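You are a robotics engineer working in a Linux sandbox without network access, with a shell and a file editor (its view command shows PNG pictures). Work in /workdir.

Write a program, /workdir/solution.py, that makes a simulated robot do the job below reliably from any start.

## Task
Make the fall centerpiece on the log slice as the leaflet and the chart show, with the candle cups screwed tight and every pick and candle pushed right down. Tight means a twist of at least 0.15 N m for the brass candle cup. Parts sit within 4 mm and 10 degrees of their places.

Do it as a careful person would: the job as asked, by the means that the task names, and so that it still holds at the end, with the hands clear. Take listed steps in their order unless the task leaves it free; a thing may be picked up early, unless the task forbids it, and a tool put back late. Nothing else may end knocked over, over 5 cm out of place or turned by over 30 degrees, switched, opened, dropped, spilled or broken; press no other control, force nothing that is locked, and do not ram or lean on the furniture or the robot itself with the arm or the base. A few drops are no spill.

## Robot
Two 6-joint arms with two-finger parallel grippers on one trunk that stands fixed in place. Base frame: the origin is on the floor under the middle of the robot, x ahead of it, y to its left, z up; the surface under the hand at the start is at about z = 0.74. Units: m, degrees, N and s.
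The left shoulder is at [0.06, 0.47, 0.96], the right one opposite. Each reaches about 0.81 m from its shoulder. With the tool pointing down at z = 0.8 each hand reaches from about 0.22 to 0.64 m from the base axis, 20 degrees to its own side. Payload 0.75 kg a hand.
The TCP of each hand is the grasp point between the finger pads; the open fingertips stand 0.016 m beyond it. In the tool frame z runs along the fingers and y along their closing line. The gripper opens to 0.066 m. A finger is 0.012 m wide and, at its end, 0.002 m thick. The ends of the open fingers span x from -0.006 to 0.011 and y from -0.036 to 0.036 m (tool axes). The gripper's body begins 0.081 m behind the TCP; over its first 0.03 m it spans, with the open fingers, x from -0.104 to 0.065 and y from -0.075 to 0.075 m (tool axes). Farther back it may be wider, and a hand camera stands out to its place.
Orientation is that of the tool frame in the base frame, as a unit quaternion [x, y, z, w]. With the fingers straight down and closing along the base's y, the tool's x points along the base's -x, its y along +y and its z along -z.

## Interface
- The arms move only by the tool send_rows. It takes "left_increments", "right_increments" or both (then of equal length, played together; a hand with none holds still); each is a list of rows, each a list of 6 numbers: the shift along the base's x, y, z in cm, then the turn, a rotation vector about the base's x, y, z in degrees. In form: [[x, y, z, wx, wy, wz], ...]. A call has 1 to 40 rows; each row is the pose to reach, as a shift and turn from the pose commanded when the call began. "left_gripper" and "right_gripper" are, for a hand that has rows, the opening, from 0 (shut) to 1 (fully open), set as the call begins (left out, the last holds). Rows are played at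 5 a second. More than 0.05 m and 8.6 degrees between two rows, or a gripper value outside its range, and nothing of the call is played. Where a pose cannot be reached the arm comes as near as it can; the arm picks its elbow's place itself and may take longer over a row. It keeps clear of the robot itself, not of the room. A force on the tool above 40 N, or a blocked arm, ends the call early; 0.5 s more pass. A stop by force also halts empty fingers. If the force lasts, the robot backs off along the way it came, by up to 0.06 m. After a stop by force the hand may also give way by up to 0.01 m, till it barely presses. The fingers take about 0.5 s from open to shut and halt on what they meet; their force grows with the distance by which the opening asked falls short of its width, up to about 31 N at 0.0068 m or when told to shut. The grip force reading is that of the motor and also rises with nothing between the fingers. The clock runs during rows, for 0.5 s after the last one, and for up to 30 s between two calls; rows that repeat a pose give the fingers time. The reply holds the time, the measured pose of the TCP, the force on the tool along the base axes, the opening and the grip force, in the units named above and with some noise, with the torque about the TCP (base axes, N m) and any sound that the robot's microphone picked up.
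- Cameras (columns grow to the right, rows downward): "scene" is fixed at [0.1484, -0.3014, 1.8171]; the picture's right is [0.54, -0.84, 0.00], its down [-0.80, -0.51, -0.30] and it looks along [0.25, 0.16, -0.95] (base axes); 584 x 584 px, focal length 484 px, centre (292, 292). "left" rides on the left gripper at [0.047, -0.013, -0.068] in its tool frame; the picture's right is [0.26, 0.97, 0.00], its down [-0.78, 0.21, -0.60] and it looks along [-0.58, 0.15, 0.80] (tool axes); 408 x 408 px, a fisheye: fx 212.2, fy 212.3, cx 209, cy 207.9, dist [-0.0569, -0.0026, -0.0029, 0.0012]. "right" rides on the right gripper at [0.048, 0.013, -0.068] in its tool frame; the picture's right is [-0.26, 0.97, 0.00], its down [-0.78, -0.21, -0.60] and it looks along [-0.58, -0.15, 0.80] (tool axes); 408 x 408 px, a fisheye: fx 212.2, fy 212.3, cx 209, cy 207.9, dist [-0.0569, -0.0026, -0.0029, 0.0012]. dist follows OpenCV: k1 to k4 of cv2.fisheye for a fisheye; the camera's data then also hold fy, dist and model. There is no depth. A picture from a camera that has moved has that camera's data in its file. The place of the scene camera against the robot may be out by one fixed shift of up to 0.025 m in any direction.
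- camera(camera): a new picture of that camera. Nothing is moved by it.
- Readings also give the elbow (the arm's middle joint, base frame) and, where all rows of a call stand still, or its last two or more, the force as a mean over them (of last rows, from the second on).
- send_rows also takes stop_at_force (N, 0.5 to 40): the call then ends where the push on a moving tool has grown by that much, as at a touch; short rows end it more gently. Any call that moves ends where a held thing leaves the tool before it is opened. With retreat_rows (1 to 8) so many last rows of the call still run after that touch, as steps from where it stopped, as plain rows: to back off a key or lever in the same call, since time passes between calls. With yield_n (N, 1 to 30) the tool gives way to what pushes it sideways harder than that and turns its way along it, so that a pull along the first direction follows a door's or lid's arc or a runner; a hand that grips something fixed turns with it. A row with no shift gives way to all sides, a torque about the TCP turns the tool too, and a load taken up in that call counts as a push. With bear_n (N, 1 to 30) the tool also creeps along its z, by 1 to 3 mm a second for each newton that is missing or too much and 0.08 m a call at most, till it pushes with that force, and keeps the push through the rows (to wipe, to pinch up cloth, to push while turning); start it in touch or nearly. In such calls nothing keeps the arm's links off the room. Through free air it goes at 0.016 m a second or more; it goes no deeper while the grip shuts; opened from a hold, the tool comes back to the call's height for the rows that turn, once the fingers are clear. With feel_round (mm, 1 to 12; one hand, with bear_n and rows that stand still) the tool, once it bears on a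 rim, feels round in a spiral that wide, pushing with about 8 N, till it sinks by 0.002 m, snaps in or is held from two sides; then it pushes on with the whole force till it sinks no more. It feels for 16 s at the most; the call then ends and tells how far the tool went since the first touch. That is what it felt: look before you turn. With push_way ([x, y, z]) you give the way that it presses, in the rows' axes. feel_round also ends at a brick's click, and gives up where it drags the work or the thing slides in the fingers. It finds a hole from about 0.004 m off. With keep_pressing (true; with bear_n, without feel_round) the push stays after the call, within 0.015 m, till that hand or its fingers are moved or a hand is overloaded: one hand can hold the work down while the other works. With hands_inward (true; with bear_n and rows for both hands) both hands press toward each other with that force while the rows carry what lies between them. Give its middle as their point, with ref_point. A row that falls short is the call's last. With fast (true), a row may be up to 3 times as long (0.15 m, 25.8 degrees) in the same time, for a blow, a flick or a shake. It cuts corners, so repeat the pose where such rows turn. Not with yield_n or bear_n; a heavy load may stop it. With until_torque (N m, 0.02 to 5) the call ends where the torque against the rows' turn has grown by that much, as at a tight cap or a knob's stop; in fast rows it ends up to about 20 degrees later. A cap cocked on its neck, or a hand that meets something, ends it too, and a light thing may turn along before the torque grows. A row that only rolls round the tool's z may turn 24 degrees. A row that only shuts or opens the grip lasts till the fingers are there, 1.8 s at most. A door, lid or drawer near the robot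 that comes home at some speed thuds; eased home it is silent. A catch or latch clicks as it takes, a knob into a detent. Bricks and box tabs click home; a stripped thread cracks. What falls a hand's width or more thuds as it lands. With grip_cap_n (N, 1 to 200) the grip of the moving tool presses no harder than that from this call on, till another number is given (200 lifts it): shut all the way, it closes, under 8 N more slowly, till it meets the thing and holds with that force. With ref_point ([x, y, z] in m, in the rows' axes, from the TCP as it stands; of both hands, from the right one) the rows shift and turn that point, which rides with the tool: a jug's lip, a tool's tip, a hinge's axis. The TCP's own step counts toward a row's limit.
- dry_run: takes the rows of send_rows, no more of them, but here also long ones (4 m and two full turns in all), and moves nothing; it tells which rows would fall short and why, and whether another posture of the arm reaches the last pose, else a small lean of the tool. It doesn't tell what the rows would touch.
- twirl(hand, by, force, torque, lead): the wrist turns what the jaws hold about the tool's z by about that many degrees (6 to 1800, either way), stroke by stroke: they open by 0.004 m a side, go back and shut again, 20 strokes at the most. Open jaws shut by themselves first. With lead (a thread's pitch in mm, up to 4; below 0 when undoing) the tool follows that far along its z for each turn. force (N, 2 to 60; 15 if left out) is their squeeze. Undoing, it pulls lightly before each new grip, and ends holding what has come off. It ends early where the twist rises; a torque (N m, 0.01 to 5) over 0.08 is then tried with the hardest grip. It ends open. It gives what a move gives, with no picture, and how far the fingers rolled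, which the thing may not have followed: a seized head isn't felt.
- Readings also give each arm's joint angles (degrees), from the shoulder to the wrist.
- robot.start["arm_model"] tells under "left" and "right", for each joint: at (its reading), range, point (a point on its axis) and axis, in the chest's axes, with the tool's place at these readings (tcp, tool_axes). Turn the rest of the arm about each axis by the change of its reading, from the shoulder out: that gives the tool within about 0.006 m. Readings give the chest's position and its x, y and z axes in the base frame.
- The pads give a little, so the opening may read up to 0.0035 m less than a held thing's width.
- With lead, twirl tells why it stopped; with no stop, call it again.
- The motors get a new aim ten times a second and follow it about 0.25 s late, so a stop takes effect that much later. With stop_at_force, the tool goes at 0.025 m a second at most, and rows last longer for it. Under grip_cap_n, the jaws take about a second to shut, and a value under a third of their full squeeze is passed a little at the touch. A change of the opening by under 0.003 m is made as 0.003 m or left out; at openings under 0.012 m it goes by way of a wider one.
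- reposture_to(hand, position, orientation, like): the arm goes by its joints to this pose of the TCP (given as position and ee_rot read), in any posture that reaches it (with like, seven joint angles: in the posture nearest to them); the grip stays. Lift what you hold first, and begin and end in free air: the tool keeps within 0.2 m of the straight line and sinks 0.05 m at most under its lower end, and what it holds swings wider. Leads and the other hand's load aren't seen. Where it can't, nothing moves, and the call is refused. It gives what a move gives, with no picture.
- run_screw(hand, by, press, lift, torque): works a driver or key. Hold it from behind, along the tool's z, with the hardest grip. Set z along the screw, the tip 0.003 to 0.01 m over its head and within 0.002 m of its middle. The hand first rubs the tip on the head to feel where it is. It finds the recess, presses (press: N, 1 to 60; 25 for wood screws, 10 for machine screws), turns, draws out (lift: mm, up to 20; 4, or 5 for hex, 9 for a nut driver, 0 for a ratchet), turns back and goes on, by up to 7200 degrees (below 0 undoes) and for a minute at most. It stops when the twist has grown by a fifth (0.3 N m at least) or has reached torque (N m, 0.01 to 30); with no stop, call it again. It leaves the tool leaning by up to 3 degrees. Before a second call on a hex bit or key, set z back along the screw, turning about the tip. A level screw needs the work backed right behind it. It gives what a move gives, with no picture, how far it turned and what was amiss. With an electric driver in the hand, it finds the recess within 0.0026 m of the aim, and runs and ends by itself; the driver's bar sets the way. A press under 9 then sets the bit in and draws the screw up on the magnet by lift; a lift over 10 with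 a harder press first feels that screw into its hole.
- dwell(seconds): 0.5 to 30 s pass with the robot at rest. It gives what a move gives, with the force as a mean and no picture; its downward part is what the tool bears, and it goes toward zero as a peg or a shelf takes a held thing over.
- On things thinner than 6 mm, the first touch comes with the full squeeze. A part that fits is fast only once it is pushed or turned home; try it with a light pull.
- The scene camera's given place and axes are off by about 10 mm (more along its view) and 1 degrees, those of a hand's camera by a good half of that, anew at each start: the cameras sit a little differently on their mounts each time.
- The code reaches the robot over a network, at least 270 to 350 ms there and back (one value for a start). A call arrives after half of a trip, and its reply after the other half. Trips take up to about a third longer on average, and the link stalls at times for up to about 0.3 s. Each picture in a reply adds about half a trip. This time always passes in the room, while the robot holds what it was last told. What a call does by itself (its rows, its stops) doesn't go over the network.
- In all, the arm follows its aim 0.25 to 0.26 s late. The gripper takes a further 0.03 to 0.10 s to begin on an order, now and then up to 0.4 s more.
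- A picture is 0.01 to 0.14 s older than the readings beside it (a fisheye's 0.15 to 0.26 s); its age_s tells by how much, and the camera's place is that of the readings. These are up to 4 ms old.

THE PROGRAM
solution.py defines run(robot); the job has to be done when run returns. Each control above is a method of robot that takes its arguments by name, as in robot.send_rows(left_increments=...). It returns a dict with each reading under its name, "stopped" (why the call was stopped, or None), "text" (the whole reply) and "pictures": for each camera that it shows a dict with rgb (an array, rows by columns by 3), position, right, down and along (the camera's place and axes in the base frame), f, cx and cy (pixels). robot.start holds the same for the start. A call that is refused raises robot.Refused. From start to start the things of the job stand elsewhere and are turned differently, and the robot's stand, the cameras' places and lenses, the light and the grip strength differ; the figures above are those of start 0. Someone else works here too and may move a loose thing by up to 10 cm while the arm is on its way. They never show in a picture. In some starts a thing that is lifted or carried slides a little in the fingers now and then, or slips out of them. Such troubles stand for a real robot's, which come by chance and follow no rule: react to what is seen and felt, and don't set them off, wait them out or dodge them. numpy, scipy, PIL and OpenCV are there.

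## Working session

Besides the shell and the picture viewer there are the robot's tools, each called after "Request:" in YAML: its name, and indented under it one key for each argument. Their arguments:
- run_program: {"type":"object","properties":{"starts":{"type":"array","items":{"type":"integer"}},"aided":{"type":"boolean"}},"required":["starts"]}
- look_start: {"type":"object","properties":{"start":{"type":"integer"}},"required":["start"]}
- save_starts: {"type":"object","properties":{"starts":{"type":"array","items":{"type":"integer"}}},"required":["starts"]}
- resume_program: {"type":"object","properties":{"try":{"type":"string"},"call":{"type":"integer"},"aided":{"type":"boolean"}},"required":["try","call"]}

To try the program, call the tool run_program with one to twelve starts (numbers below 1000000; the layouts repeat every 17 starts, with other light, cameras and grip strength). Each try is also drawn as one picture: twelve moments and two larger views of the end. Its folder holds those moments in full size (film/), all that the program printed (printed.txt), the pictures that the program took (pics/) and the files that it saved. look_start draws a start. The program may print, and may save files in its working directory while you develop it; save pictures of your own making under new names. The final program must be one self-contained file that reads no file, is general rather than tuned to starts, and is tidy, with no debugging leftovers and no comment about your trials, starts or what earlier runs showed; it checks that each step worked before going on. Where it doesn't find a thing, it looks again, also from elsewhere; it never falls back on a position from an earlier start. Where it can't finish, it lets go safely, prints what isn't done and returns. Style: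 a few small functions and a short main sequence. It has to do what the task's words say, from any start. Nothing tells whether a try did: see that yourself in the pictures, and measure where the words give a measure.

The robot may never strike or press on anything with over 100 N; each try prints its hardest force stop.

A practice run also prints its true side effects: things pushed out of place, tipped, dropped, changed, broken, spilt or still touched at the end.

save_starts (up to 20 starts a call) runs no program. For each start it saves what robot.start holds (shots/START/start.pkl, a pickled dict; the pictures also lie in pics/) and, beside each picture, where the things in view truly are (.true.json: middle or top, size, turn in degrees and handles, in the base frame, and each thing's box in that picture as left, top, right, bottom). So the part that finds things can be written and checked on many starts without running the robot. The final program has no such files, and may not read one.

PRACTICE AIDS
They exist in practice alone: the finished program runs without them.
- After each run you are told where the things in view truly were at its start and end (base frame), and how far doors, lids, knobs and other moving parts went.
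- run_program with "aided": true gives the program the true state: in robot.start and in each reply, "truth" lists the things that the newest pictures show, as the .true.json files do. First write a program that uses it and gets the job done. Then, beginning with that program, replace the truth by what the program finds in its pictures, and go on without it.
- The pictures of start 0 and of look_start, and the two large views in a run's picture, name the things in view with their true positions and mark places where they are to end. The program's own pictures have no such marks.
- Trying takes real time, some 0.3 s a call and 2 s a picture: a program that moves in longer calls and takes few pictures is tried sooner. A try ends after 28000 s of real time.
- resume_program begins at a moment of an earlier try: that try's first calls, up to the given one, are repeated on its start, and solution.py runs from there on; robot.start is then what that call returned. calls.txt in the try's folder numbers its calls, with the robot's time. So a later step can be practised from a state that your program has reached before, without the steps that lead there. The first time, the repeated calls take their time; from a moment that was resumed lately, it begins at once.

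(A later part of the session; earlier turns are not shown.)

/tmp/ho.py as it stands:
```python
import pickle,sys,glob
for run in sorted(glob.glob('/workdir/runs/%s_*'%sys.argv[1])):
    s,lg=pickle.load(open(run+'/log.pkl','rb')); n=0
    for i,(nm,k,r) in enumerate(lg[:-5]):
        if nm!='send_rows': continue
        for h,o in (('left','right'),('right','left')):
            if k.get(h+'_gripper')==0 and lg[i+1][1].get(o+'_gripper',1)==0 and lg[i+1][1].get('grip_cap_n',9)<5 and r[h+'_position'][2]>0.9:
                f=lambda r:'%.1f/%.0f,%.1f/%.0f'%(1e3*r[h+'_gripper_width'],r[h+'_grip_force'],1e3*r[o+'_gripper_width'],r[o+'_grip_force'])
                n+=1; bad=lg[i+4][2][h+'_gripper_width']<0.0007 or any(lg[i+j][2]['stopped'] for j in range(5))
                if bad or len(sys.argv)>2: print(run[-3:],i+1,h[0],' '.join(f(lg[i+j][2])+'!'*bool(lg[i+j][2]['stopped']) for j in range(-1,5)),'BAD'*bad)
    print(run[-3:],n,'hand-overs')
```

Request:
run_program:
  starts: [122,125,126,127,128,131,132,133,134,146]

```text
start 122: the program ran to its end; ended at 3950 s after 1739 calls; force stops 0; side effects: none; picture: runs/040_start122/film.png
truly, at the start (base frame, m): drilled log slice middle [0.375, -0.057, 0.76], turned -90.0 degrees; green hydrangea pick middle [0.45, -0.298, 0.783], turned -90.0 degrees; orange pumpkin pick middle [0.45, -0.37, 0.782], turned -43.0 degrees; red rose pick middle [0.448, -0.442, 0.777], turned 4.0 degrees; pine cone pick middle [0.377, -0.296, 0.787], turned 51.0 degrees; orange pumpkin pick middle [0.375, -0.473, 0.774], turned 161.0 degrees; white rose pick middle [0.38, -0.371, 0.777], turned 145.0 degrees; white rose pick middle [0.38, 0.148, 0.777], turned -168.0 degrees; orange pumpkin pick middle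 [0.45, 0.292, 0.782], turned -121.0 degrees; pine cone pick middle [0.45, 0.147, 0.787], turned -74.0 degrees; red rose pick middle [0.313, 0.332, 0.753], turned -69.0 degrees; orange pumpkin pick middle [0.378, 0.22, 0.782], turned 20.0 degrees; green hydrangea pick middle [0.45, 0.22, 0.783], turned 67.0 degrees; little chalk sign middle [0.521, 0.22, 0.782], turned -90.0 degrees; yellow taper candle middle [0.522, -0.37, 0.807], turned -90.0 degrees; yellow taper candle middle [0.522, 0.148, 0.807], turned -90.0 degrees
truly, at the end (base frame, m): drilled log slice middle [0.374, -0.058, 0.76], turned -90.0 degrees; green hydrangea pick middle [0.489, -0.085, 0.787], turned 179.0 degrees; orange pumpkin pick middle [0.465, -0.136, 0.786], turned -134.0 degrees; red rose pick middle [0.419, -0.166, 0.781], turned -83.0 degrees; pine cone pick middle [0.365, -0.177, 0.791], turned 20.0 degrees; orange pumpkin pick middle [0.311, -0.159, 0.786], turned 71.0 degrees; white rose pick middle [0.272, -0.123, 0.781], turned 56.0 degrees; white rose pick middle [0.274, 0.006, 0.781], turned 173.0 degrees; orange pumpkin pick middle [0.312, 0.045, 0.786], turned 149.0 degrees; pine cone pick middle [0.366, 0.062, 0.791], turned -94.0 degrees; red rose pick middle [0.423, 0.053, 0.781], turned -174.0 degrees; orange pumpkin pick middle [0.466, 0.019, 0.786], turned 79.0 degrees; green hydrangea pick middle [0.489, -0.03, 0.787], turned -115.0 degrees; little chalk sign middle [0.253, -0.057, 0.785], turned -90.0 degrees; yellow taper candle middle [0.352, -0.094, 0.844], turned -180.0 degrees; yellow taper candle middle [0.416, -0.058, 0.844], turned -30.0 degrees
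The centerpiece is done.

start 125: the program ran to its end; ended at 3958 s after 1821 calls; force stops 0; side effects: none; picture: runs/040_start125/film.png
truly, at the start (base frame, m): drilled log slice middle [0.382, -0.018, 0.76], turned -94.0 degrees; green hydrangea pick middle [0.4, -0.248, 0.783], turned -90.0 degrees; orange pumpkin pick middle [0.4, -0.32, 0.782], turned -43.0 degrees; red rose pick middle [0.424, -0.451, 0.753], turned -59.0 degrees; pine cone pick middle [0.327, -0.246, 0.787], turned 51.0 degrees; orange pumpkin pick middle [0.328, -0.392, 0.782], turned 98.0 degrees; white rose pick middle [0.33, -0.321, 0.777], turned 145.0 degrees; white rose pick middle [0.33, 0.198, 0.777], turned -168.0 degrees; orange pumpkin pick middle [0.427, 0.398, 0.774], turned -166.0 degrees; pine cone pick middle [0.4, 0.197, 0.787], turned -74.0 degrees; red rose pick middle [0.339, 0.382, 0.769], turned 164.0 degrees; orange pumpkin pick middle [0.328, 0.27, 0.782], turned 20.0 degrees; green hydrangea pick middle [0.4, 0.27, 0.783], turned 67.0 degrees; little chalk sign middle [0.471, 0.27, 0.782], turned -90.0 degrees; yellow taper candle middle [0.472, -0.32, 0.807], turned -90.0 degrees; yellow taper candle middle [0.472, 0.198, 0.807], turned -90.0 degrees
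truly, at the end (base frame, m): drilled log slice middle [0.379, -0.022, 0.76], turned -96.0 degrees; green hydrangea pick middle [0.493, -0.063, 0.787], turned 122.0 degrees; orange pumpkin pick middle [0.46, -0.108, 0.786], turned -140.0 degrees; red rose pick middle [0.414, -0.136, 0.781], turned -146.0 degrees; pine cone pick middle [0.359, -0.139, 0.791], turned -45.0 degrees; orange pumpkin pick middle [0.307, -0.119, 0.786], turned 3.0 degrees; white rose pick middle [0.27, -0.076, 0.781], turned 50.0 degrees; white rose pick middle [0.286, 0.052, 0.781], turned -175.0 degrees; orange pumpkin pick middle [0.328, 0.087, 0.786], turned 98.0 degrees; pine cone pick middle [0.384, 0.097, 0.791], turned -108.0 degrees; red rose pick middle [0.438, 0.084, 0.781], turned -179.0 degrees; orange pumpkin pick middle [0.478, 0.046, 0.786], turned 85.0 degrees; green hydrangea pick middle [0.497, -0.006, 0.787], turned -75.0 degrees; little chalk sign middle [0.26, -0.009, 0.785], turned -96.0 degrees; yellow taper candle middle [0.354, -0.055, 0.844], turned 176.0 degrees; yellow taper candle middle [0.421, -0.026, 0.844], turned -66.0 degrees
The centerpiece is done.

start 126: the program ran to its end; ended at 4252 s after 1903 calls; force stops 0; side effects: none; picture: runs/040_start126/film.png
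truly, at the start (base frame, m): drilled log slice middle [0.43, 0.032, 0.76], turned -92.0 degrees; green hydrangea pick middle [0.5, -0.198, 0.783], turned -90.0 degrees; orange pumpkin pick middle [0.5, -0.27, 0.782], turned -43.0 degrees; red rose pick middle [0.549, -0.391, 0.766], turned -21.0 degrees; pine cone pick middle [0.427, -0.196, 0.787], turned 51.0 degrees; orange pumpkin pick middle [0.346, -0.523, 0.764], turned 96.0 degrees; white rose pick middle [0.43, -0.271, 0.777], turned 145.0 degrees; white rose pick middle [0.43, 0.248, 0.777], turned -168.0 degrees; orange pumpkin pick middle [0.51, 0.428, 0.774], turned 148.0 degrees; pine cone pick middle [0.5, 0.247, 0.787], turned -74.0 degrees; red rose pick middle [0.426, 0.393, 0.777], turned -27.0 degrees; orange pumpkin pick middle [0.428, 0.32, 0.782], turned 20.0 degrees; green hydrangea pick middle [0.5, 0.32, 0.783], turned 67.0 degrees; little chalk sign middle [0.571, 0.32, 0.782], turned -90.0 degrees; yellow taper candle middle [0.572, -0.27, 0.807], turned -90.0 degrees; yellow taper candle middle [0.572, 0.248, 0.807], turned -90.0 degrees
truly, at the end (base frame, m): drilled log slice middle [0.429, 0.032, 0.76], turned -92.0 degrees; green hydrangea pick middle [0.546, 0.0, 0.787], turned -32.0 degrees; orange pumpkin pick middle [0.517, -0.048, 0.786], turned -86.0 degrees; red rose pick middle [0.472, -0.078, 0.781], turned -107.0 degrees; pine cone pick middle [0.415, -0.089, 0.791], turned 8.0 degrees; orange pumpkin pick middle [0.364, -0.068, 0.786], turned -101.0 degrees; white rose pick middle [0.327, -0.028, 0.781], turned 150.0 degrees; white rose pick middle [0.331, 0.099, 0.781], turned 100.0 degrees; orange pumpkin pick middle [0.37, 0.138, 0.786], turned 56.0 degrees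; pine cone pick middle [0.426, 0.151, 0.791], turned -86.0 degrees; red rose pick middle [0.478, 0.142, 0.781], turned -92.0 degrees; orange pumpkin pick middle [0.524, 0.106, 0.786], turned -42.0 degrees; green hydrangea pick middle [0.546, 0.056, 0.787], turned -66.0 degrees; little chalk sign middle [0.31, 0.036, 0.786], turned -92.0 degrees; yellow taper candle middle [0.407, -0.003, 0.844], turned -128.0 degrees; yellow taper candle middle [0.472, 0.031, 0.844], turned 178.0 degrees
The centerpiece is done.

start 127: the program ran to its end; ended at 4306 s after 1919 calls; force stops 0; side effects: none; picture: runs/040_start127/film.png
truly, at the start (base frame, m): drilled log slice middle [0.454, -0.096, 0.76], turned -90.0 degrees; green hydrangea pick middle [0.5, -0.298, 0.783], turned -90.0 degrees; orange pumpkin pick middle [0.5, -0.37, 0.782], turned -43.0 degrees; red rose pick middle [0.555, -0.528, 0.753], turned -9.0 degrees; pine cone pick middle [0.427, -0.297, 0.787], turned 51.0 degrees; orange pumpkin pick middle [0.364, -0.331, 0.764], turned 135.0 degrees; white rose pick middle [0.429, -0.371, 0.777], turned 145.0 degrees; white rose pick middle [0.43, 0.148, 0.777], turned -168.0 degrees; orange pumpkin pick middle [0.611, 0.356, 0.774], turned -40.0 degrees; pine cone pick middle [0.501, 0.147, 0.787], turned -74.0 degrees; red rose pick middle [0.406, 0.355, 0.752], turned 106.0 degrees; orange pumpkin pick middle [0.428, 0.22, 0.782], turned 20.0 degrees; green hydrangea pick middle [0.5, 0.22, 0.783], turned 67.0 degrees; little chalk sign middle [0.571, 0.22, 0.782], turned -90.0 degrees; yellow taper candle middle [0.572, -0.37, 0.807], turned -90.0 degrees; yellow taper candle middle [0.572, 0.148, 0.807], turned -90.0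 degrees
truly, at the end (base frame, m): drilled log slice middle [0.453, -0.096, 0.76], turned -90.0 degrees; green hydrangea pick middle [0.571, -0.126, 0.787], turned 130.0 degrees; orange pumpkin pick middle [0.391, -0.199, 0.786], turned -133.0 degrees; red rose pick middle [0.498, -0.206, 0.781], turned -74.0 degrees; pine cone pick middle [0.445, -0.216, 0.791], turned 51.0 degrees; orange pumpkin pick middle [0.546, -0.174, 0.786], turned -51.0 degrees; white rose pick middle [0.354, -0.16, 0.781], turned 155.0 degrees; white rose pick middle [0.355, -0.032, 0.781], turned 163.0 degrees; orange pumpkin pick middle [0.393, 0.007, 0.786], turned -109.0 degrees; pine cone pick middle [0.446, 0.022, 0.791], turned -113.0 degrees; red rose pick middle [0.503, 0.014, 0.781], turned 142.0 degrees; orange pumpkin pick middle [0.545, -0.019, 0.786], turned -91.0 degrees; green hydrangea pick middle [0.57, -0.07, 0.787], turned -129.0 degrees; little chalk sign middle [0.334, -0.096, 0.785], turned -91.0 degrees; yellow taper candle middle [0.432, -0.132, 0.844], turned -167.0 degrees; yellow taper candle middle [0.496, -0.096, 0.844], turned 180.0 degrees
The centerpiece is done.

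start 128: the program ran to its end; ended at 5531 s after 2602 calls; force stops 0; side effects: none; picture: runs/040_start128/film.png
truly, at the start (base frame, m): drilled log slice middle [0.491, -0.022, 0.76], turned -94.0 degrees; green hydrangea pick middle [0.55, -0.248, 0.783], turned -90.0 degrees; orange pumpkin pick middle [0.55, -0.32, 0.782], turned -43.0 degrees; red rose pick middle [0.607, -0.454, 0.753], turned -93.0 degrees; pine cone pick middle [0.477, -0.247, 0.787], turned 51.0 degrees; orange pumpkin pick middle [0.439, -0.405, 0.774], turned -39.0 degrees; white rose pick middle [0.479, -0.321, 0.777], turned 145.0 degrees; white rose pick middle [0.48, 0.198, 0.777], turned -168.0 degrees; orange pumpkin pick middle [0.606, 0.424, 0.774], turned 160.0 degrees; pine cone pick middle [0.551, 0.197, 0.787], turned -74.0 degrees; red rose pick middle [0.4, 0.378, 0.753], turned 57.0 degrees; orange pumpkin pick middle [0.478, 0.27, 0.782], turned 20.0 degrees; green hydrangea pick middle [0.55, 0.27, 0.783], turned 67.0 degrees; little chalk sign middle [0.621, 0.27, 0.782], turned -90.0 degrees; yellow taper candle middle [0.622, -0.32, 0.807], turned -90.0 degrees; yellow taper candle middle [0.622, 0.198, 0.807], turned -90.0 degrees
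truly, at the end (base frame, m): drilled log slice middle [0.489, -0.027, 0.76], turned -95.0 degrees; green hydrangea pick middle [0.601, -0.063, 0.787], turned -33.0 degrees; orange pumpkin pick middle [0.573, -0.112, 0.786], turned -38.0 degrees; red rose pick middle [0.525, -0.138, 0.781], turned -95.0 degrees; pine cone pick middle [0.471, -0.145, 0.791], turned -45.0 degrees; orange pumpkin pick middle [0.418, -0.124, 0.786], turned -133.0 degrees; white rose pick middle [0.383, -0.082, 0.781], turned 149.0 degrees; white rose pick middle [0.394, 0.045, 0.781], turned 164.0 degrees; orange pumpkin pick middle [0.435, 0.081, 0.786], turned 66.0 degrees; pine cone pick middle [0.489, 0.094, 0.791], turned -93.0 degrees; red rose pick middle [0.543, 0.078, 0.781], turned 62.0 degrees; orange pumpkin pick middle [0.586, 0.042, 0.786], turned 142.0 degrees; green hydrangea pick middle [0.607, -0.01, 0.787], turned 79.0 degrees; little chalk sign middle [0.369, -0.016, 0.785], turned -95.0 degrees; yellow taper candle middle [0.465, -0.061, 0.844], turned -64.0 degrees; yellow taper candle middle [0.531, -0.03, 0.844], turned -93.0 degrees
Looking again, as the arm was stopped on its way.
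The centerpiece is done.

start 131: the program ran to its end; ended at 5066 s after 2369 calls; force stops 0; side effects: none; picture: runs/040_start131/film.png
truly, at the start (base frame, m): drilled log slice middle [0.486, -0.033, 0.76], turned -96.0 degrees; green hydrangea pick middle [0.55, -0.248, 0.783], turned -90.0 degrees; orange pumpkin pick middle [0.55, -0.32, 0.782], turned -43.0 degrees; red rose pick middle [0.586, -0.451, 0.753], turned -117.0 degrees; pine cone pick middle [0.477, -0.246, 0.787], turned 51.0 degrees; orange pumpkin pick middle [0.478, -0.392, 0.782], turned 98.0 degrees; white rose pick middle [0.48, -0.321, 0.777], turned 145.0 degrees; white rose pick middle [0.48, 0.198, 0.777], turned -168.0 degrees; orange pumpkin pick middle [0.554, 0.401, 0.774], turned -114.0 degrees; pine cone pick middle [0.55, 0.197, 0.787], turned -74.0 degrees; red rose pick middle [0.458, 0.398, 0.754], turned 156.0 degrees; orange pumpkin pick middle [0.478, 0.27, 0.782], turned 20.0 degrees; green hydrangea pick middle [0.55, 0.27, 0.783], turned 67.0 degrees; little chalk sign middle [0.621, 0.27, 0.782], turned -90.0 degrees; yellow taper candle middle [0.622, -0.32, 0.807], turned -90.0 degrees; yellow taper candle middle [0.622, 0.198, 0.807], turned -90.0 degrees
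truly, at the end (base frame, m): drilled log slice middle [0.478, -0.039, 0.76], turned -99.0 degrees; green hydrangea pick middle [0.588, -0.082, 0.787], turned -37.0 degrees; orange pumpkin pick middle [0.557, -0.131, 0.786], turned -94.0 degrees; red rose pick middle [0.51, -0.157, 0.781], turned 120.0 degrees; pine cone pick middle [0.451, -0.156, 0.791], turned 81.0 degrees; orange pumpkin pick middle [0.402, -0.131, 0.786], turned 0.0 degrees; white rose pick middle [0.37, -0.087, 0.781], turned 126.0 degrees; white rose pick middle [0.388, 0.042, 0.781], turned -175.0 degrees; orange pumpkin pick middle [0.433, 0.072, 0.786], turned 147.0 degrees; pine cone pick middle [0.488, 0.08, 0.791], turned -124.0 degrees; red rose pick middle [0.54, 0.067, 0.781], turned -109.0 degrees; orange pumpkin pick middle [0.58, 0.025, 0.786], turned 42.0 degrees; green hydrangea pick middle [0.596, -0.027, 0.787], turned 26.0 degrees; little chalk sign middle [0.36, -0.021, 0.785], turned -99.0 degrees; yellow taper candle middle [0.452, -0.071, 0.844], turned -128.0 degrees; yellow taper candle middle [0.52, -0.045, 0.844], turned -67.0 degrees
The centerpiece is done.

start 132: the program ran to its end; ended at 5493 s after 2641 calls; force stops 0; side effects: none; picture: runs/040_start132/film.png
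truly, at the start (base frame, m): drilled log slice middle [0.436, -0.186, 0.76], turned -89.0 degrees; green hydrangea pick middle [0.5, -0.398, 0.783], turned -90.0 degrees; orange pumpkin pick middle [0.5, -0.47, 0.782], turned -43.0 degrees; red rose pick middle [0.512, -0.668, 0.753], turned -135.0 degrees; pine cone pick middle [0.427, -0.397, 0.787], turned 51.0 degrees; orange pumpkin pick middle [0.408, -0.578, 0.774], turned -62.0 degrees; white rose pick middle [0.429, -0.471, 0.777], turned 145.0 degrees; white rose pick middle [0.43, 0.048, 0.777], turned -168.0 degrees; orange pumpkin pick middle [0.548, 0.245, 0.774], turned -20.0 degrees; pine cone pick middle [0.5, 0.047, 0.787], turned -74.0 degrees; red rose pick middle [0.36, 0.27, 0.753], turned -154.0 degrees; orange pumpkin pick middle [0.428, 0.12, 0.782], turned 20.0 degrees; green hydrangea pick middle [0.5, 0.12, 0.783], turned 67.0 degrees; little chalk sign middle [0.571, 0.12, 0.782], turned -90.0 degrees; yellow taper candle middle [0.572, -0.47, 0.807], turned -90.0 degrees; yellow taper candle middle [0.572, 0.048, 0.807], turned -90.0 degrees
truly, at the end (base frame, m): drilled log slice middle [0.434, -0.186, 0.76], turned -88.0 degrees; green hydrangea pick middle [0.553, -0.209, 0.787], turned -179.0 degrees; orange pumpkin pick middle [0.529, -0.26, 0.786], turned -130.0 degrees; red rose pick middle [0.486, -0.296, 0.781], turned 131.0 degrees; pine cone pick middle [0.43, -0.306, 0.791], turned -38.0 degrees; orange pumpkin pick middle [0.376, -0.291, 0.786], turned -149.0 degrees; white rose pick middle [0.337, -0.254, 0.781], turned 137.0 degrees; white rose pick middle [0.332, -0.124, 0.781], turned -125.0 degrees; orange pumpkin pick middle [0.369, -0.085, 0.786], turned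 -17.0 degrees; pine cone pick middle [0.423, -0.065, 0.791], turned -38.0 degrees; red rose pick middle [0.48, -0.074, 0.781], turned 115.0 degrees; orange pumpkin pick middle [0.523, -0.105, 0.786], turned -69.0 degrees; green hydrangea pick middle [0.548, -0.153, 0.787], turned -147.0 degrees; little chalk sign middle [0.315, -0.19, 0.785], turned -89.0 degrees; yellow taper candle middle [0.415, -0.223, 0.844], turned -166.0 degrees; yellow taper candle middle [0.477, -0.184, 0.844], turned -134.0 degrees
Looking again, as the candle cup did not come up with the hand.
Looking again, as the candle cup did not come up with the hand.
Looking again, as the candle cup did not come up with the hand.
The centerpiece is done.

start 133: the program ran to its end; ended at 4568 s after 2122 calls; force stops 0; side effects: none; picture: runs/040_start133/film.png
truly, at the start (base frame, m): drilled log slice middle [0.461, -0.077, 0.76], turned -89.0 degrees; green hydrangea pick middle [0.55, -0.298, 0.783], turned -90.0 degrees; orange pumpkin pick middle [0.55, -0.37, 0.782], turned -43.0 degrees; red rose pick middle [0.613, -0.575, 0.753], turned -119.0 degrees; pine cone pick middle [0.477, -0.296, 0.787], turned 51.0 degrees; orange pumpkin pick middle [0.475, -0.493, 0.774], turned -123.0 degrees; white rose pick middle [0.48, -0.371, 0.777], turned 145.0 degrees; white rose pick middle [0.444, 0.152, 0.769], turned -89.0 degrees; orange pumpkin pick middle [0.549, 0.368, 0.774], turned 15.0 degrees; pine cone pick middle [0.55, 0.147, 0.787], turned -74.0 degrees; red rose pick middle [0.363, 0.342, 0.753], turned 53.0 degrees; orange pumpkin pick middle [0.425, 0.22, 0.774], turned 28.0 degrees; green hydrangea pick middle [0.55, 0.22, 0.783], turned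 67.0 degrees; little chalk sign middle [0.621, 0.22, 0.782], turned -90.0 degrees; yellow taper candle middle [0.622, -0.37, 0.807], turned -90.0 degrees; yellow taper candle middle [0.622, 0.148, 0.807], turned -90.0 degrees
truly, at the end (base frame, m): drilled log slice middle [0.458, -0.081, 0.76], turned -89.0 degrees; green hydrangea pick middle [0.576, -0.109, 0.787], turned -59.0 degrees; orange pumpkin pick middle [0.551, -0.158, 0.786], turned -42.0 degrees; red rose pick middle [0.507, -0.192, 0.781], turned 129.0 degrees; pine cone pick middle [0.451, -0.199, 0.791], turned 41.0 degrees; orange pumpkin pick middle [0.397, -0.185, 0.786], turned 145.0 degrees; white rose pick middle [0.358, -0.145, 0.781], turned 166.0 degrees; white rose pick middle [0.357, -0.018, 0.781], turned -155.0 degrees; orange pumpkin pick middle [0.395, 0.021, 0.786], turned -74.0 degrees; pine cone pick middle [0.45, 0.037, 0.791], turned -94.0 degrees; red rose pick middle [0.502, 0.03, 0.781], turned -7.0 degrees; orange pumpkin pick middle [0.549, -0.002, 0.786], turned -102.0 degrees; green hydrangea pick middle [0.574, -0.053, 0.787], turned 10.0 degrees; little chalk sign middle [0.339, -0.082, 0.785], turned -89.0 degrees; yellow taper candle middle [0.437, -0.117, 0.844], turned 166.0 degrees; yellow taper candle middle [0.5, -0.08, 0.844], turned -79.0 degrees
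The centerpiece is done.

start 134: the program ran to its end; ended at 4859 s after 2220 calls; force stops 0; side effects: none; picture: runs/040_start134/film.png
truly, at the start (base frame, m): drilled log slice middle [0.436, -0.062, 0.76], turned -91.0 degrees; green hydrangea pick middle [0.45, -0.298, 0.783], turned -90.0 degrees; orange pumpkin pick middle [0.45, -0.37, 0.782], turned -43.0 degrees; red rose pick middle [0.443, -0.547, 0.753], turned -51.0 degrees; pine cone pick middle [0.347, -0.286, 0.779], turned -109.0 degrees; orange pumpkin pick middle [0.237, -0.497, 0.774], turned -150.0 degrees; white rose pick middle [0.38, -0.371, 0.777], turned 145.0 degrees; white rose pick middle [0.38, 0.148, 0.777], turned -168.0 degrees; orange pumpkin pick middle [0.438, 0.424, 0.762], turned 63.0 degrees; pine cone pick middle [0.45, 0.147, 0.787], turned -74.0 degrees; red rose pick middle [0.334, 0.336, 0.753], turned -5.0 degrees; orange pumpkin pick middle [0.378, 0.22, 0.782], turned 20.0 degrees; green hydrangea pick middle [0.45, 0.22, 0.783], turned 67.0 degrees; little chalk sign middle [0.521, 0.22, 0.782], turned -90.0 degrees; yellow taper candle middle [0.522, -0.37, 0.807], turned -90.0 degrees; yellow taper candle middle [0.522, 0.148, 0.807], turned -90.0 degrees
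truly, at the end (base frame, m): drilled log slice middle [0.433, -0.064, 0.76], turned -92.0 degrees; green hydrangea pick middle [0.548, -0.094, 0.787], turned 27.0 degrees; orange pumpkin pick middle [0.522, -0.143, 0.786], turned -55.0 degrees; red rose pick middle [0.478, -0.174, 0.781], turned -171.0 degrees; pine cone pick middle [0.421, -0.183, 0.791], turned -128.0 degrees; orange pumpkin pick middle [0.369, -0.165, 0.786], turned 120.0 degrees; white rose pick middle [0.33, -0.127, 0.781], turned 54.0 degrees; white rose pick middle [0.335, 0.004, 0.781], turned 162.0 degrees; orange pumpkin pick middle [0.373, 0.041, 0.786], turned 105.0 degrees; pine cone pick middle [0.428, 0.056, 0.791], turned -79.0 degrees; red rose pick middle [0.483, 0.047, 0.781], turned -108.0 degrees; orange pumpkin pick middle [0.525, 0.012, 0.786], turned -61.0 degrees; green hydrangea pick middle [0.551, -0.038, 0.787], turned 123.0 degrees; little chalk sign middle [0.314, -0.061, 0.785], turned -92.0 degrees; yellow taper candle middle [0.412, -0.099, 0.844], turned 175.0 degrees; yellow taper candle middle [0.476, -0.064, 0.844], turned 168.0 degrees
The centerpiece is done.

start 146: the program ran to its end; ended at 4815 s after 2173 calls; force stops 0; side effects: none; picture: runs/040_start146/film.png
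truly, at the start (base frame, m): drilled log slice middle [0.484, -0.074, 0.76], turned -89.0 degrees; green hydrangea pick middle [0.55, -0.298, 0.783], turned -90.0 degrees; orange pumpkin pick middle [0.55, -0.37, 0.782], turned -43.0 degrees; red rose pick middle [0.622, -0.535, 0.753], turned 64.0 degrees; pine cone pick middle [0.43, -0.235, 0.769], turned 124.0 degrees; orange pumpkin pick middle [0.463, -0.475, 0.774], turned -105.0 degrees; white rose pick middle [0.479, -0.371, 0.777], turned 145.0 degrees; white rose pick middle [0.48, 0.148, 0.777], turned -168.0 degrees; orange pumpkin pick middle [0.559, 0.326, 0.774], turned -152.0 degrees; pine cone pick middle [0.551, 0.147, 0.787], turned -74.0 degrees; red rose pick middle [0.476, 0.293, 0.777], turned -27.0 degrees; orange pumpkin pick middle [0.478, 0.22, 0.782], turned 20.0 degrees; green hydrangea pick middle [0.55, 0.22, 0.783], turned 67.0 degrees; little chalk sign middle [0.621, 0.22, 0.782], turned -90.0 degrees; yellow taper candle middle [0.622, -0.37, 0.807], turned -90.0 degrees; yellow taper candle middle [0.622, 0.148, 0.807], turned -90.0 degrees
truly, at the end (base frame, m): drilled log slice middle [0.482, -0.075, 0.76], turned -88.0 degrees; green hydrangea pick middle [0.6, -0.101, 0.787], turned 64.0 degrees; orange pumpkin pick middle [0.575, -0.15, 0.786], turned -62.0 degrees; red rose pick middle [0.53, -0.183, 0.781], turned -44.0 degrees; pine cone pick middle [0.476, -0.195, 0.791], turned 76.0 degrees; orange pumpkin pick middle [0.422, -0.181, 0.786], turned 168.0 degrees; white rose pick middle [0.382, -0.141, 0.781], turned 174.0 degrees; white rose pick middle [0.377, -0.017, 0.781], turned 73.0 degrees; orange pumpkin pick middle [0.417, 0.025, 0.786], turned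 -140.0 degrees; pine cone pick middle [0.471, 0.045, 0.791], turned -64.0 degrees; red rose pick middle [0.524, 0.035, 0.781], turned 73.0 degrees; orange pumpkin pick middle [0.569, 0.005, 0.786], turned -90.0 degrees; green hydrangea pick middle [0.598, -0.043, 0.787], turned -120.0 degrees; little chalk sign middle [0.363, -0.078, 0.786], turned -88.0 degrees; yellow taper candle middle [0.461, -0.112, 0.844], turned -179.0 degrees; yellow taper candle middle [0.524, -0.074, 0.844], turned -158.0 degrees
Looking again, as the fingers met something beside the sign.
The centerpiece is done.
```

```bash
cd /workdir && ls runs/040_start122/film | tail -4; f(){ grep -n -B$3 "TROUBLE" runs/040_start$1/notes.txt | grep -v "slack\|survey\|SNAP" | sed -E 's/Tq \[[^]]*\]//; s/ +/ /g' | cut -c1-170; }; echo 128; f 128 x 5; echo 132; f 132 x 8 | head -30; echo 146; f 146 x 4; python3 /tmp/ho.py 040 | tr '\n' ';'
```

```text
08_2293s.png
09_3136s.png
10_3482s.png
11_3950s.png
128
108- at part p [405.2 217.2 761.3] tilt 13.7 F [ 0.4 -0.3 1. ] w 0.0471 0.0 
109- gripped p [404.9 217.4 761.2] tilt 13.9 F [-0.2 1.2 1.5] w 0.0268 32.8 
110- lifted p [402.8 218.6 798.2] tilt 13.3 F [-0.6 0.2 -2.9] w 0.0268 33.3 
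111- pre [-0.5 -0.2 -1.6] [0.237 0. 0.971]
112- [642 stopped: stopped in row 13 (left hand): the held thing left the tool; the commanded pose is now the measured one]
113:TROUBLE the arm was stopped on its way
132
7-plan candle cup right [0.8 inf]
8- there: likeness 0.93 change [ 0.8 -0.8 0.4]
9- at part p [ 351.6 -396.9 763.3] tilt 0.4 F [ 0.3 -0.4 0.4] w 0.0469 0.1 
10- gripped p [ 351.7 -397. 763.2] tilt 0.4 F [-1.2 1. 1.6] w 0.0269 32.6 
11- [173 stopped: stopped in row 10 (right hand): the held thing left the tool; the commanded pose is now the measured one]
12- lifted p [ 351.1 -397.5 802.4] tilt 0.3 F [ 0.5 0.5 -2.2] w 0.0 24.6 stopped in row 10 (right hand): the held thing left the tool; the commanded pose is now the measu
13- pre [-0.4 -0. 0.3] [ 0.001 -0.007 1. ]
14:TROUBLE the candle cup did not come up with the hand
--
56-plan candle cup right [1.4 inf]
57- there: likeness 0.93 change [0.4 0. 0.1]
58- at part p [ 314.7 -472.4 762.7] tilt 6.6 F [-0.8 0.3 0.9] w 0.0474 0.0 
59- gripped p [ 314.2 -472.4 762.5] tilt 6.8 F [ 0.5 -0.4 2.8] w 0.0269 33.3 
60- [413 stopped: stopped in row 9 (right hand): the held thing left the tool; the commanded pose is now the measured one]
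61- lifted p [ 312.9 -472.9 800.7] tilt 6.8 F [-0.8 0. -2.1] w 0.0 23.7 stopped in row 9 (right hand): the held thing left the tool; the commanded pose is now the measure
62- pre [-0. 0.4 -0.4] [-0.114 -0.005 0.993]
63:TROUBLE the candle cup did not come up with the hand
--
68-plan candle cup right [1.4 inf]
69- there: likeness 0.93 change [ 1. -0.3 0.3]
70- at part p [ 309.7 -472.5 762.6] tilt 7.2 F [-0.8 0. 1.3] w 0.0469 0.1 
71- gripped p [ 309.9 -472.3 762.5] tilt 7.1 F [ 0.4 -2.1 5.2] w 0.0271 33.0 
72- [492 stopped: stopped in row 10 (right hand): the held thing left the tool; the commanded pose is now the measured one]
73- lifted p [ 309. -471.7 802.2] tilt 7.3 F [ 0.2 -0.4 -1.7] w 0.0 24.8 stopped in row 10 (right hand): the held thing left the tool; the commanded pose is now the measu
74- pre [-0.9 0.8 -0.5] [-0.125 -0. 0.992]
75:TROUBLE the candle cup did not come up with the hand
146
128-plan sign left [inf 9.]
129- there: likeness 0.59 change [-2. 1.4 0.2]
130- met p [624.6 213.2 804.7] tilt 25.2 F [-3.6 0.6 8.2] w 0.0237 0.0 
131:TROUBLE the fingers met something beside the sign
122 0 hand-overs;125 2 hand-overs;126 2 hand-overs;127 1101 l 17.7/0,30.1/5 2.2/13,26.0/7! 2.2/14,26.4/4 2.2/14,26.4/5 2.5/14,44.6/0 2.5/14,44.6/0 BAD;127 6 hand-overs;128 1420 r 18.5/0,31.0/5 2.0/13,22.4/4! 2.2/14,22.7/6 2.2/14,22.7/5 2.2/14,40.7/0 2.2/14,40.7/0 BAD;128 8 hand-overs;131 6 hand-overs;132 1778 l 17.7/0,30.1/4 1.6/15,20.9/0! 2.1/16,20.9/4 2.1/15,20.9/5 2.3/16,38.9/0 2.3/16,38.9/0 BAD;132 4 hand-overs;133 1288 l 18.4/0,32.7/4 1.9/16,23.5/3! 1.9/16,23.5/5 1.6/15,23.5/5 2.2/16,41.6/0 2.2/16,41.6/0 BAD;133 1379 r 18.1/0,31.3/5 1.9/16,22.4/5! 1.9/16,22.1/5 1.9/16,22.1/5 2.2/16,40.2/0 2.2/16,40.2/0 BAD;133 4 hand-overs;134 1176 l 17.9/0,26.9/4 1.9/14,19.5/1! 2.2/14,19.2/5 2.2/15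,19.2/5 2.2/15,37.4/0 2.2/14,37.4/0 BAD;134 4 hand-overs;146 4 hand-overs;
```

```bash
cd /workdir; ls runs | tail -25; ls runs/040_start122 runs/040_start122/film; wc -l src/*.py
```

```text
036_start118
036_start119
036_start120
036_start121
036_start123
036_start124
036_start129
036_start130
037_start114
037_start116
037_start123
037_start129
038_start116
039_start118
039_start130
040_start122
040_start125
040_start126
040_start127
040_start128
040_start131
040_start132
040_start133
040_start134
040_start146
runs/040_start122:
calls.txt
film
film.png
log.pkl
notes.txt
patch01.pkl
patch02.pkl
patch03.pkl
patch04.pkl
patch05.pkl
patch06.pkl
patch07.pkl
patch08.pkl
patch09.pkl
patch10.pkl
patch11.pkl
patch12.pkl
patch13.pkl
patch14.pkl
patch15.pkl
patch16.pkl
patch17.pkl
patch18.pkl
patch19.pkl
patch20.pkl
pics
printed.txt
snap0160.pkl
snap0389.pkl
snap0560.pkl
snap0718.pkl
snap0771.pkl
snap0828.pkl
snap0894.pkl
snap0946.pkl
snap1001.pkl
snap1057.pkl
snap1173.pkl
snap1228.pkl
snap1284.pkl
snap1344.pkl
snap1409.pkl
snap1462.pkl
snap1521.pkl
snap1604.pkl
snap1658.pkl
snap1736.pkl
solution.py
views0160.pkl

runs/040_start122/film:
00_0s.png
01_95s.png
02_171s.png
03_370s.png
04_711s.png
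05_986s.png
06_1350s.png
07_1672s.png
08_2293s.png
09_3136s.png
10_3482s.png
11_3950s.png
  192 src/a_geometry.py
  178 src/b_arm.py
  178 src/c_log.py
   80 src/d_parts.py
  199 src/e_vision.py
   88 src/f_survey.py
  227 src/g_plan.py
  174 src/h_handle.py
   84 src/i_regrip.py
  176 src/j_insert.py
  109 src/k_main.py
 1685 total
```

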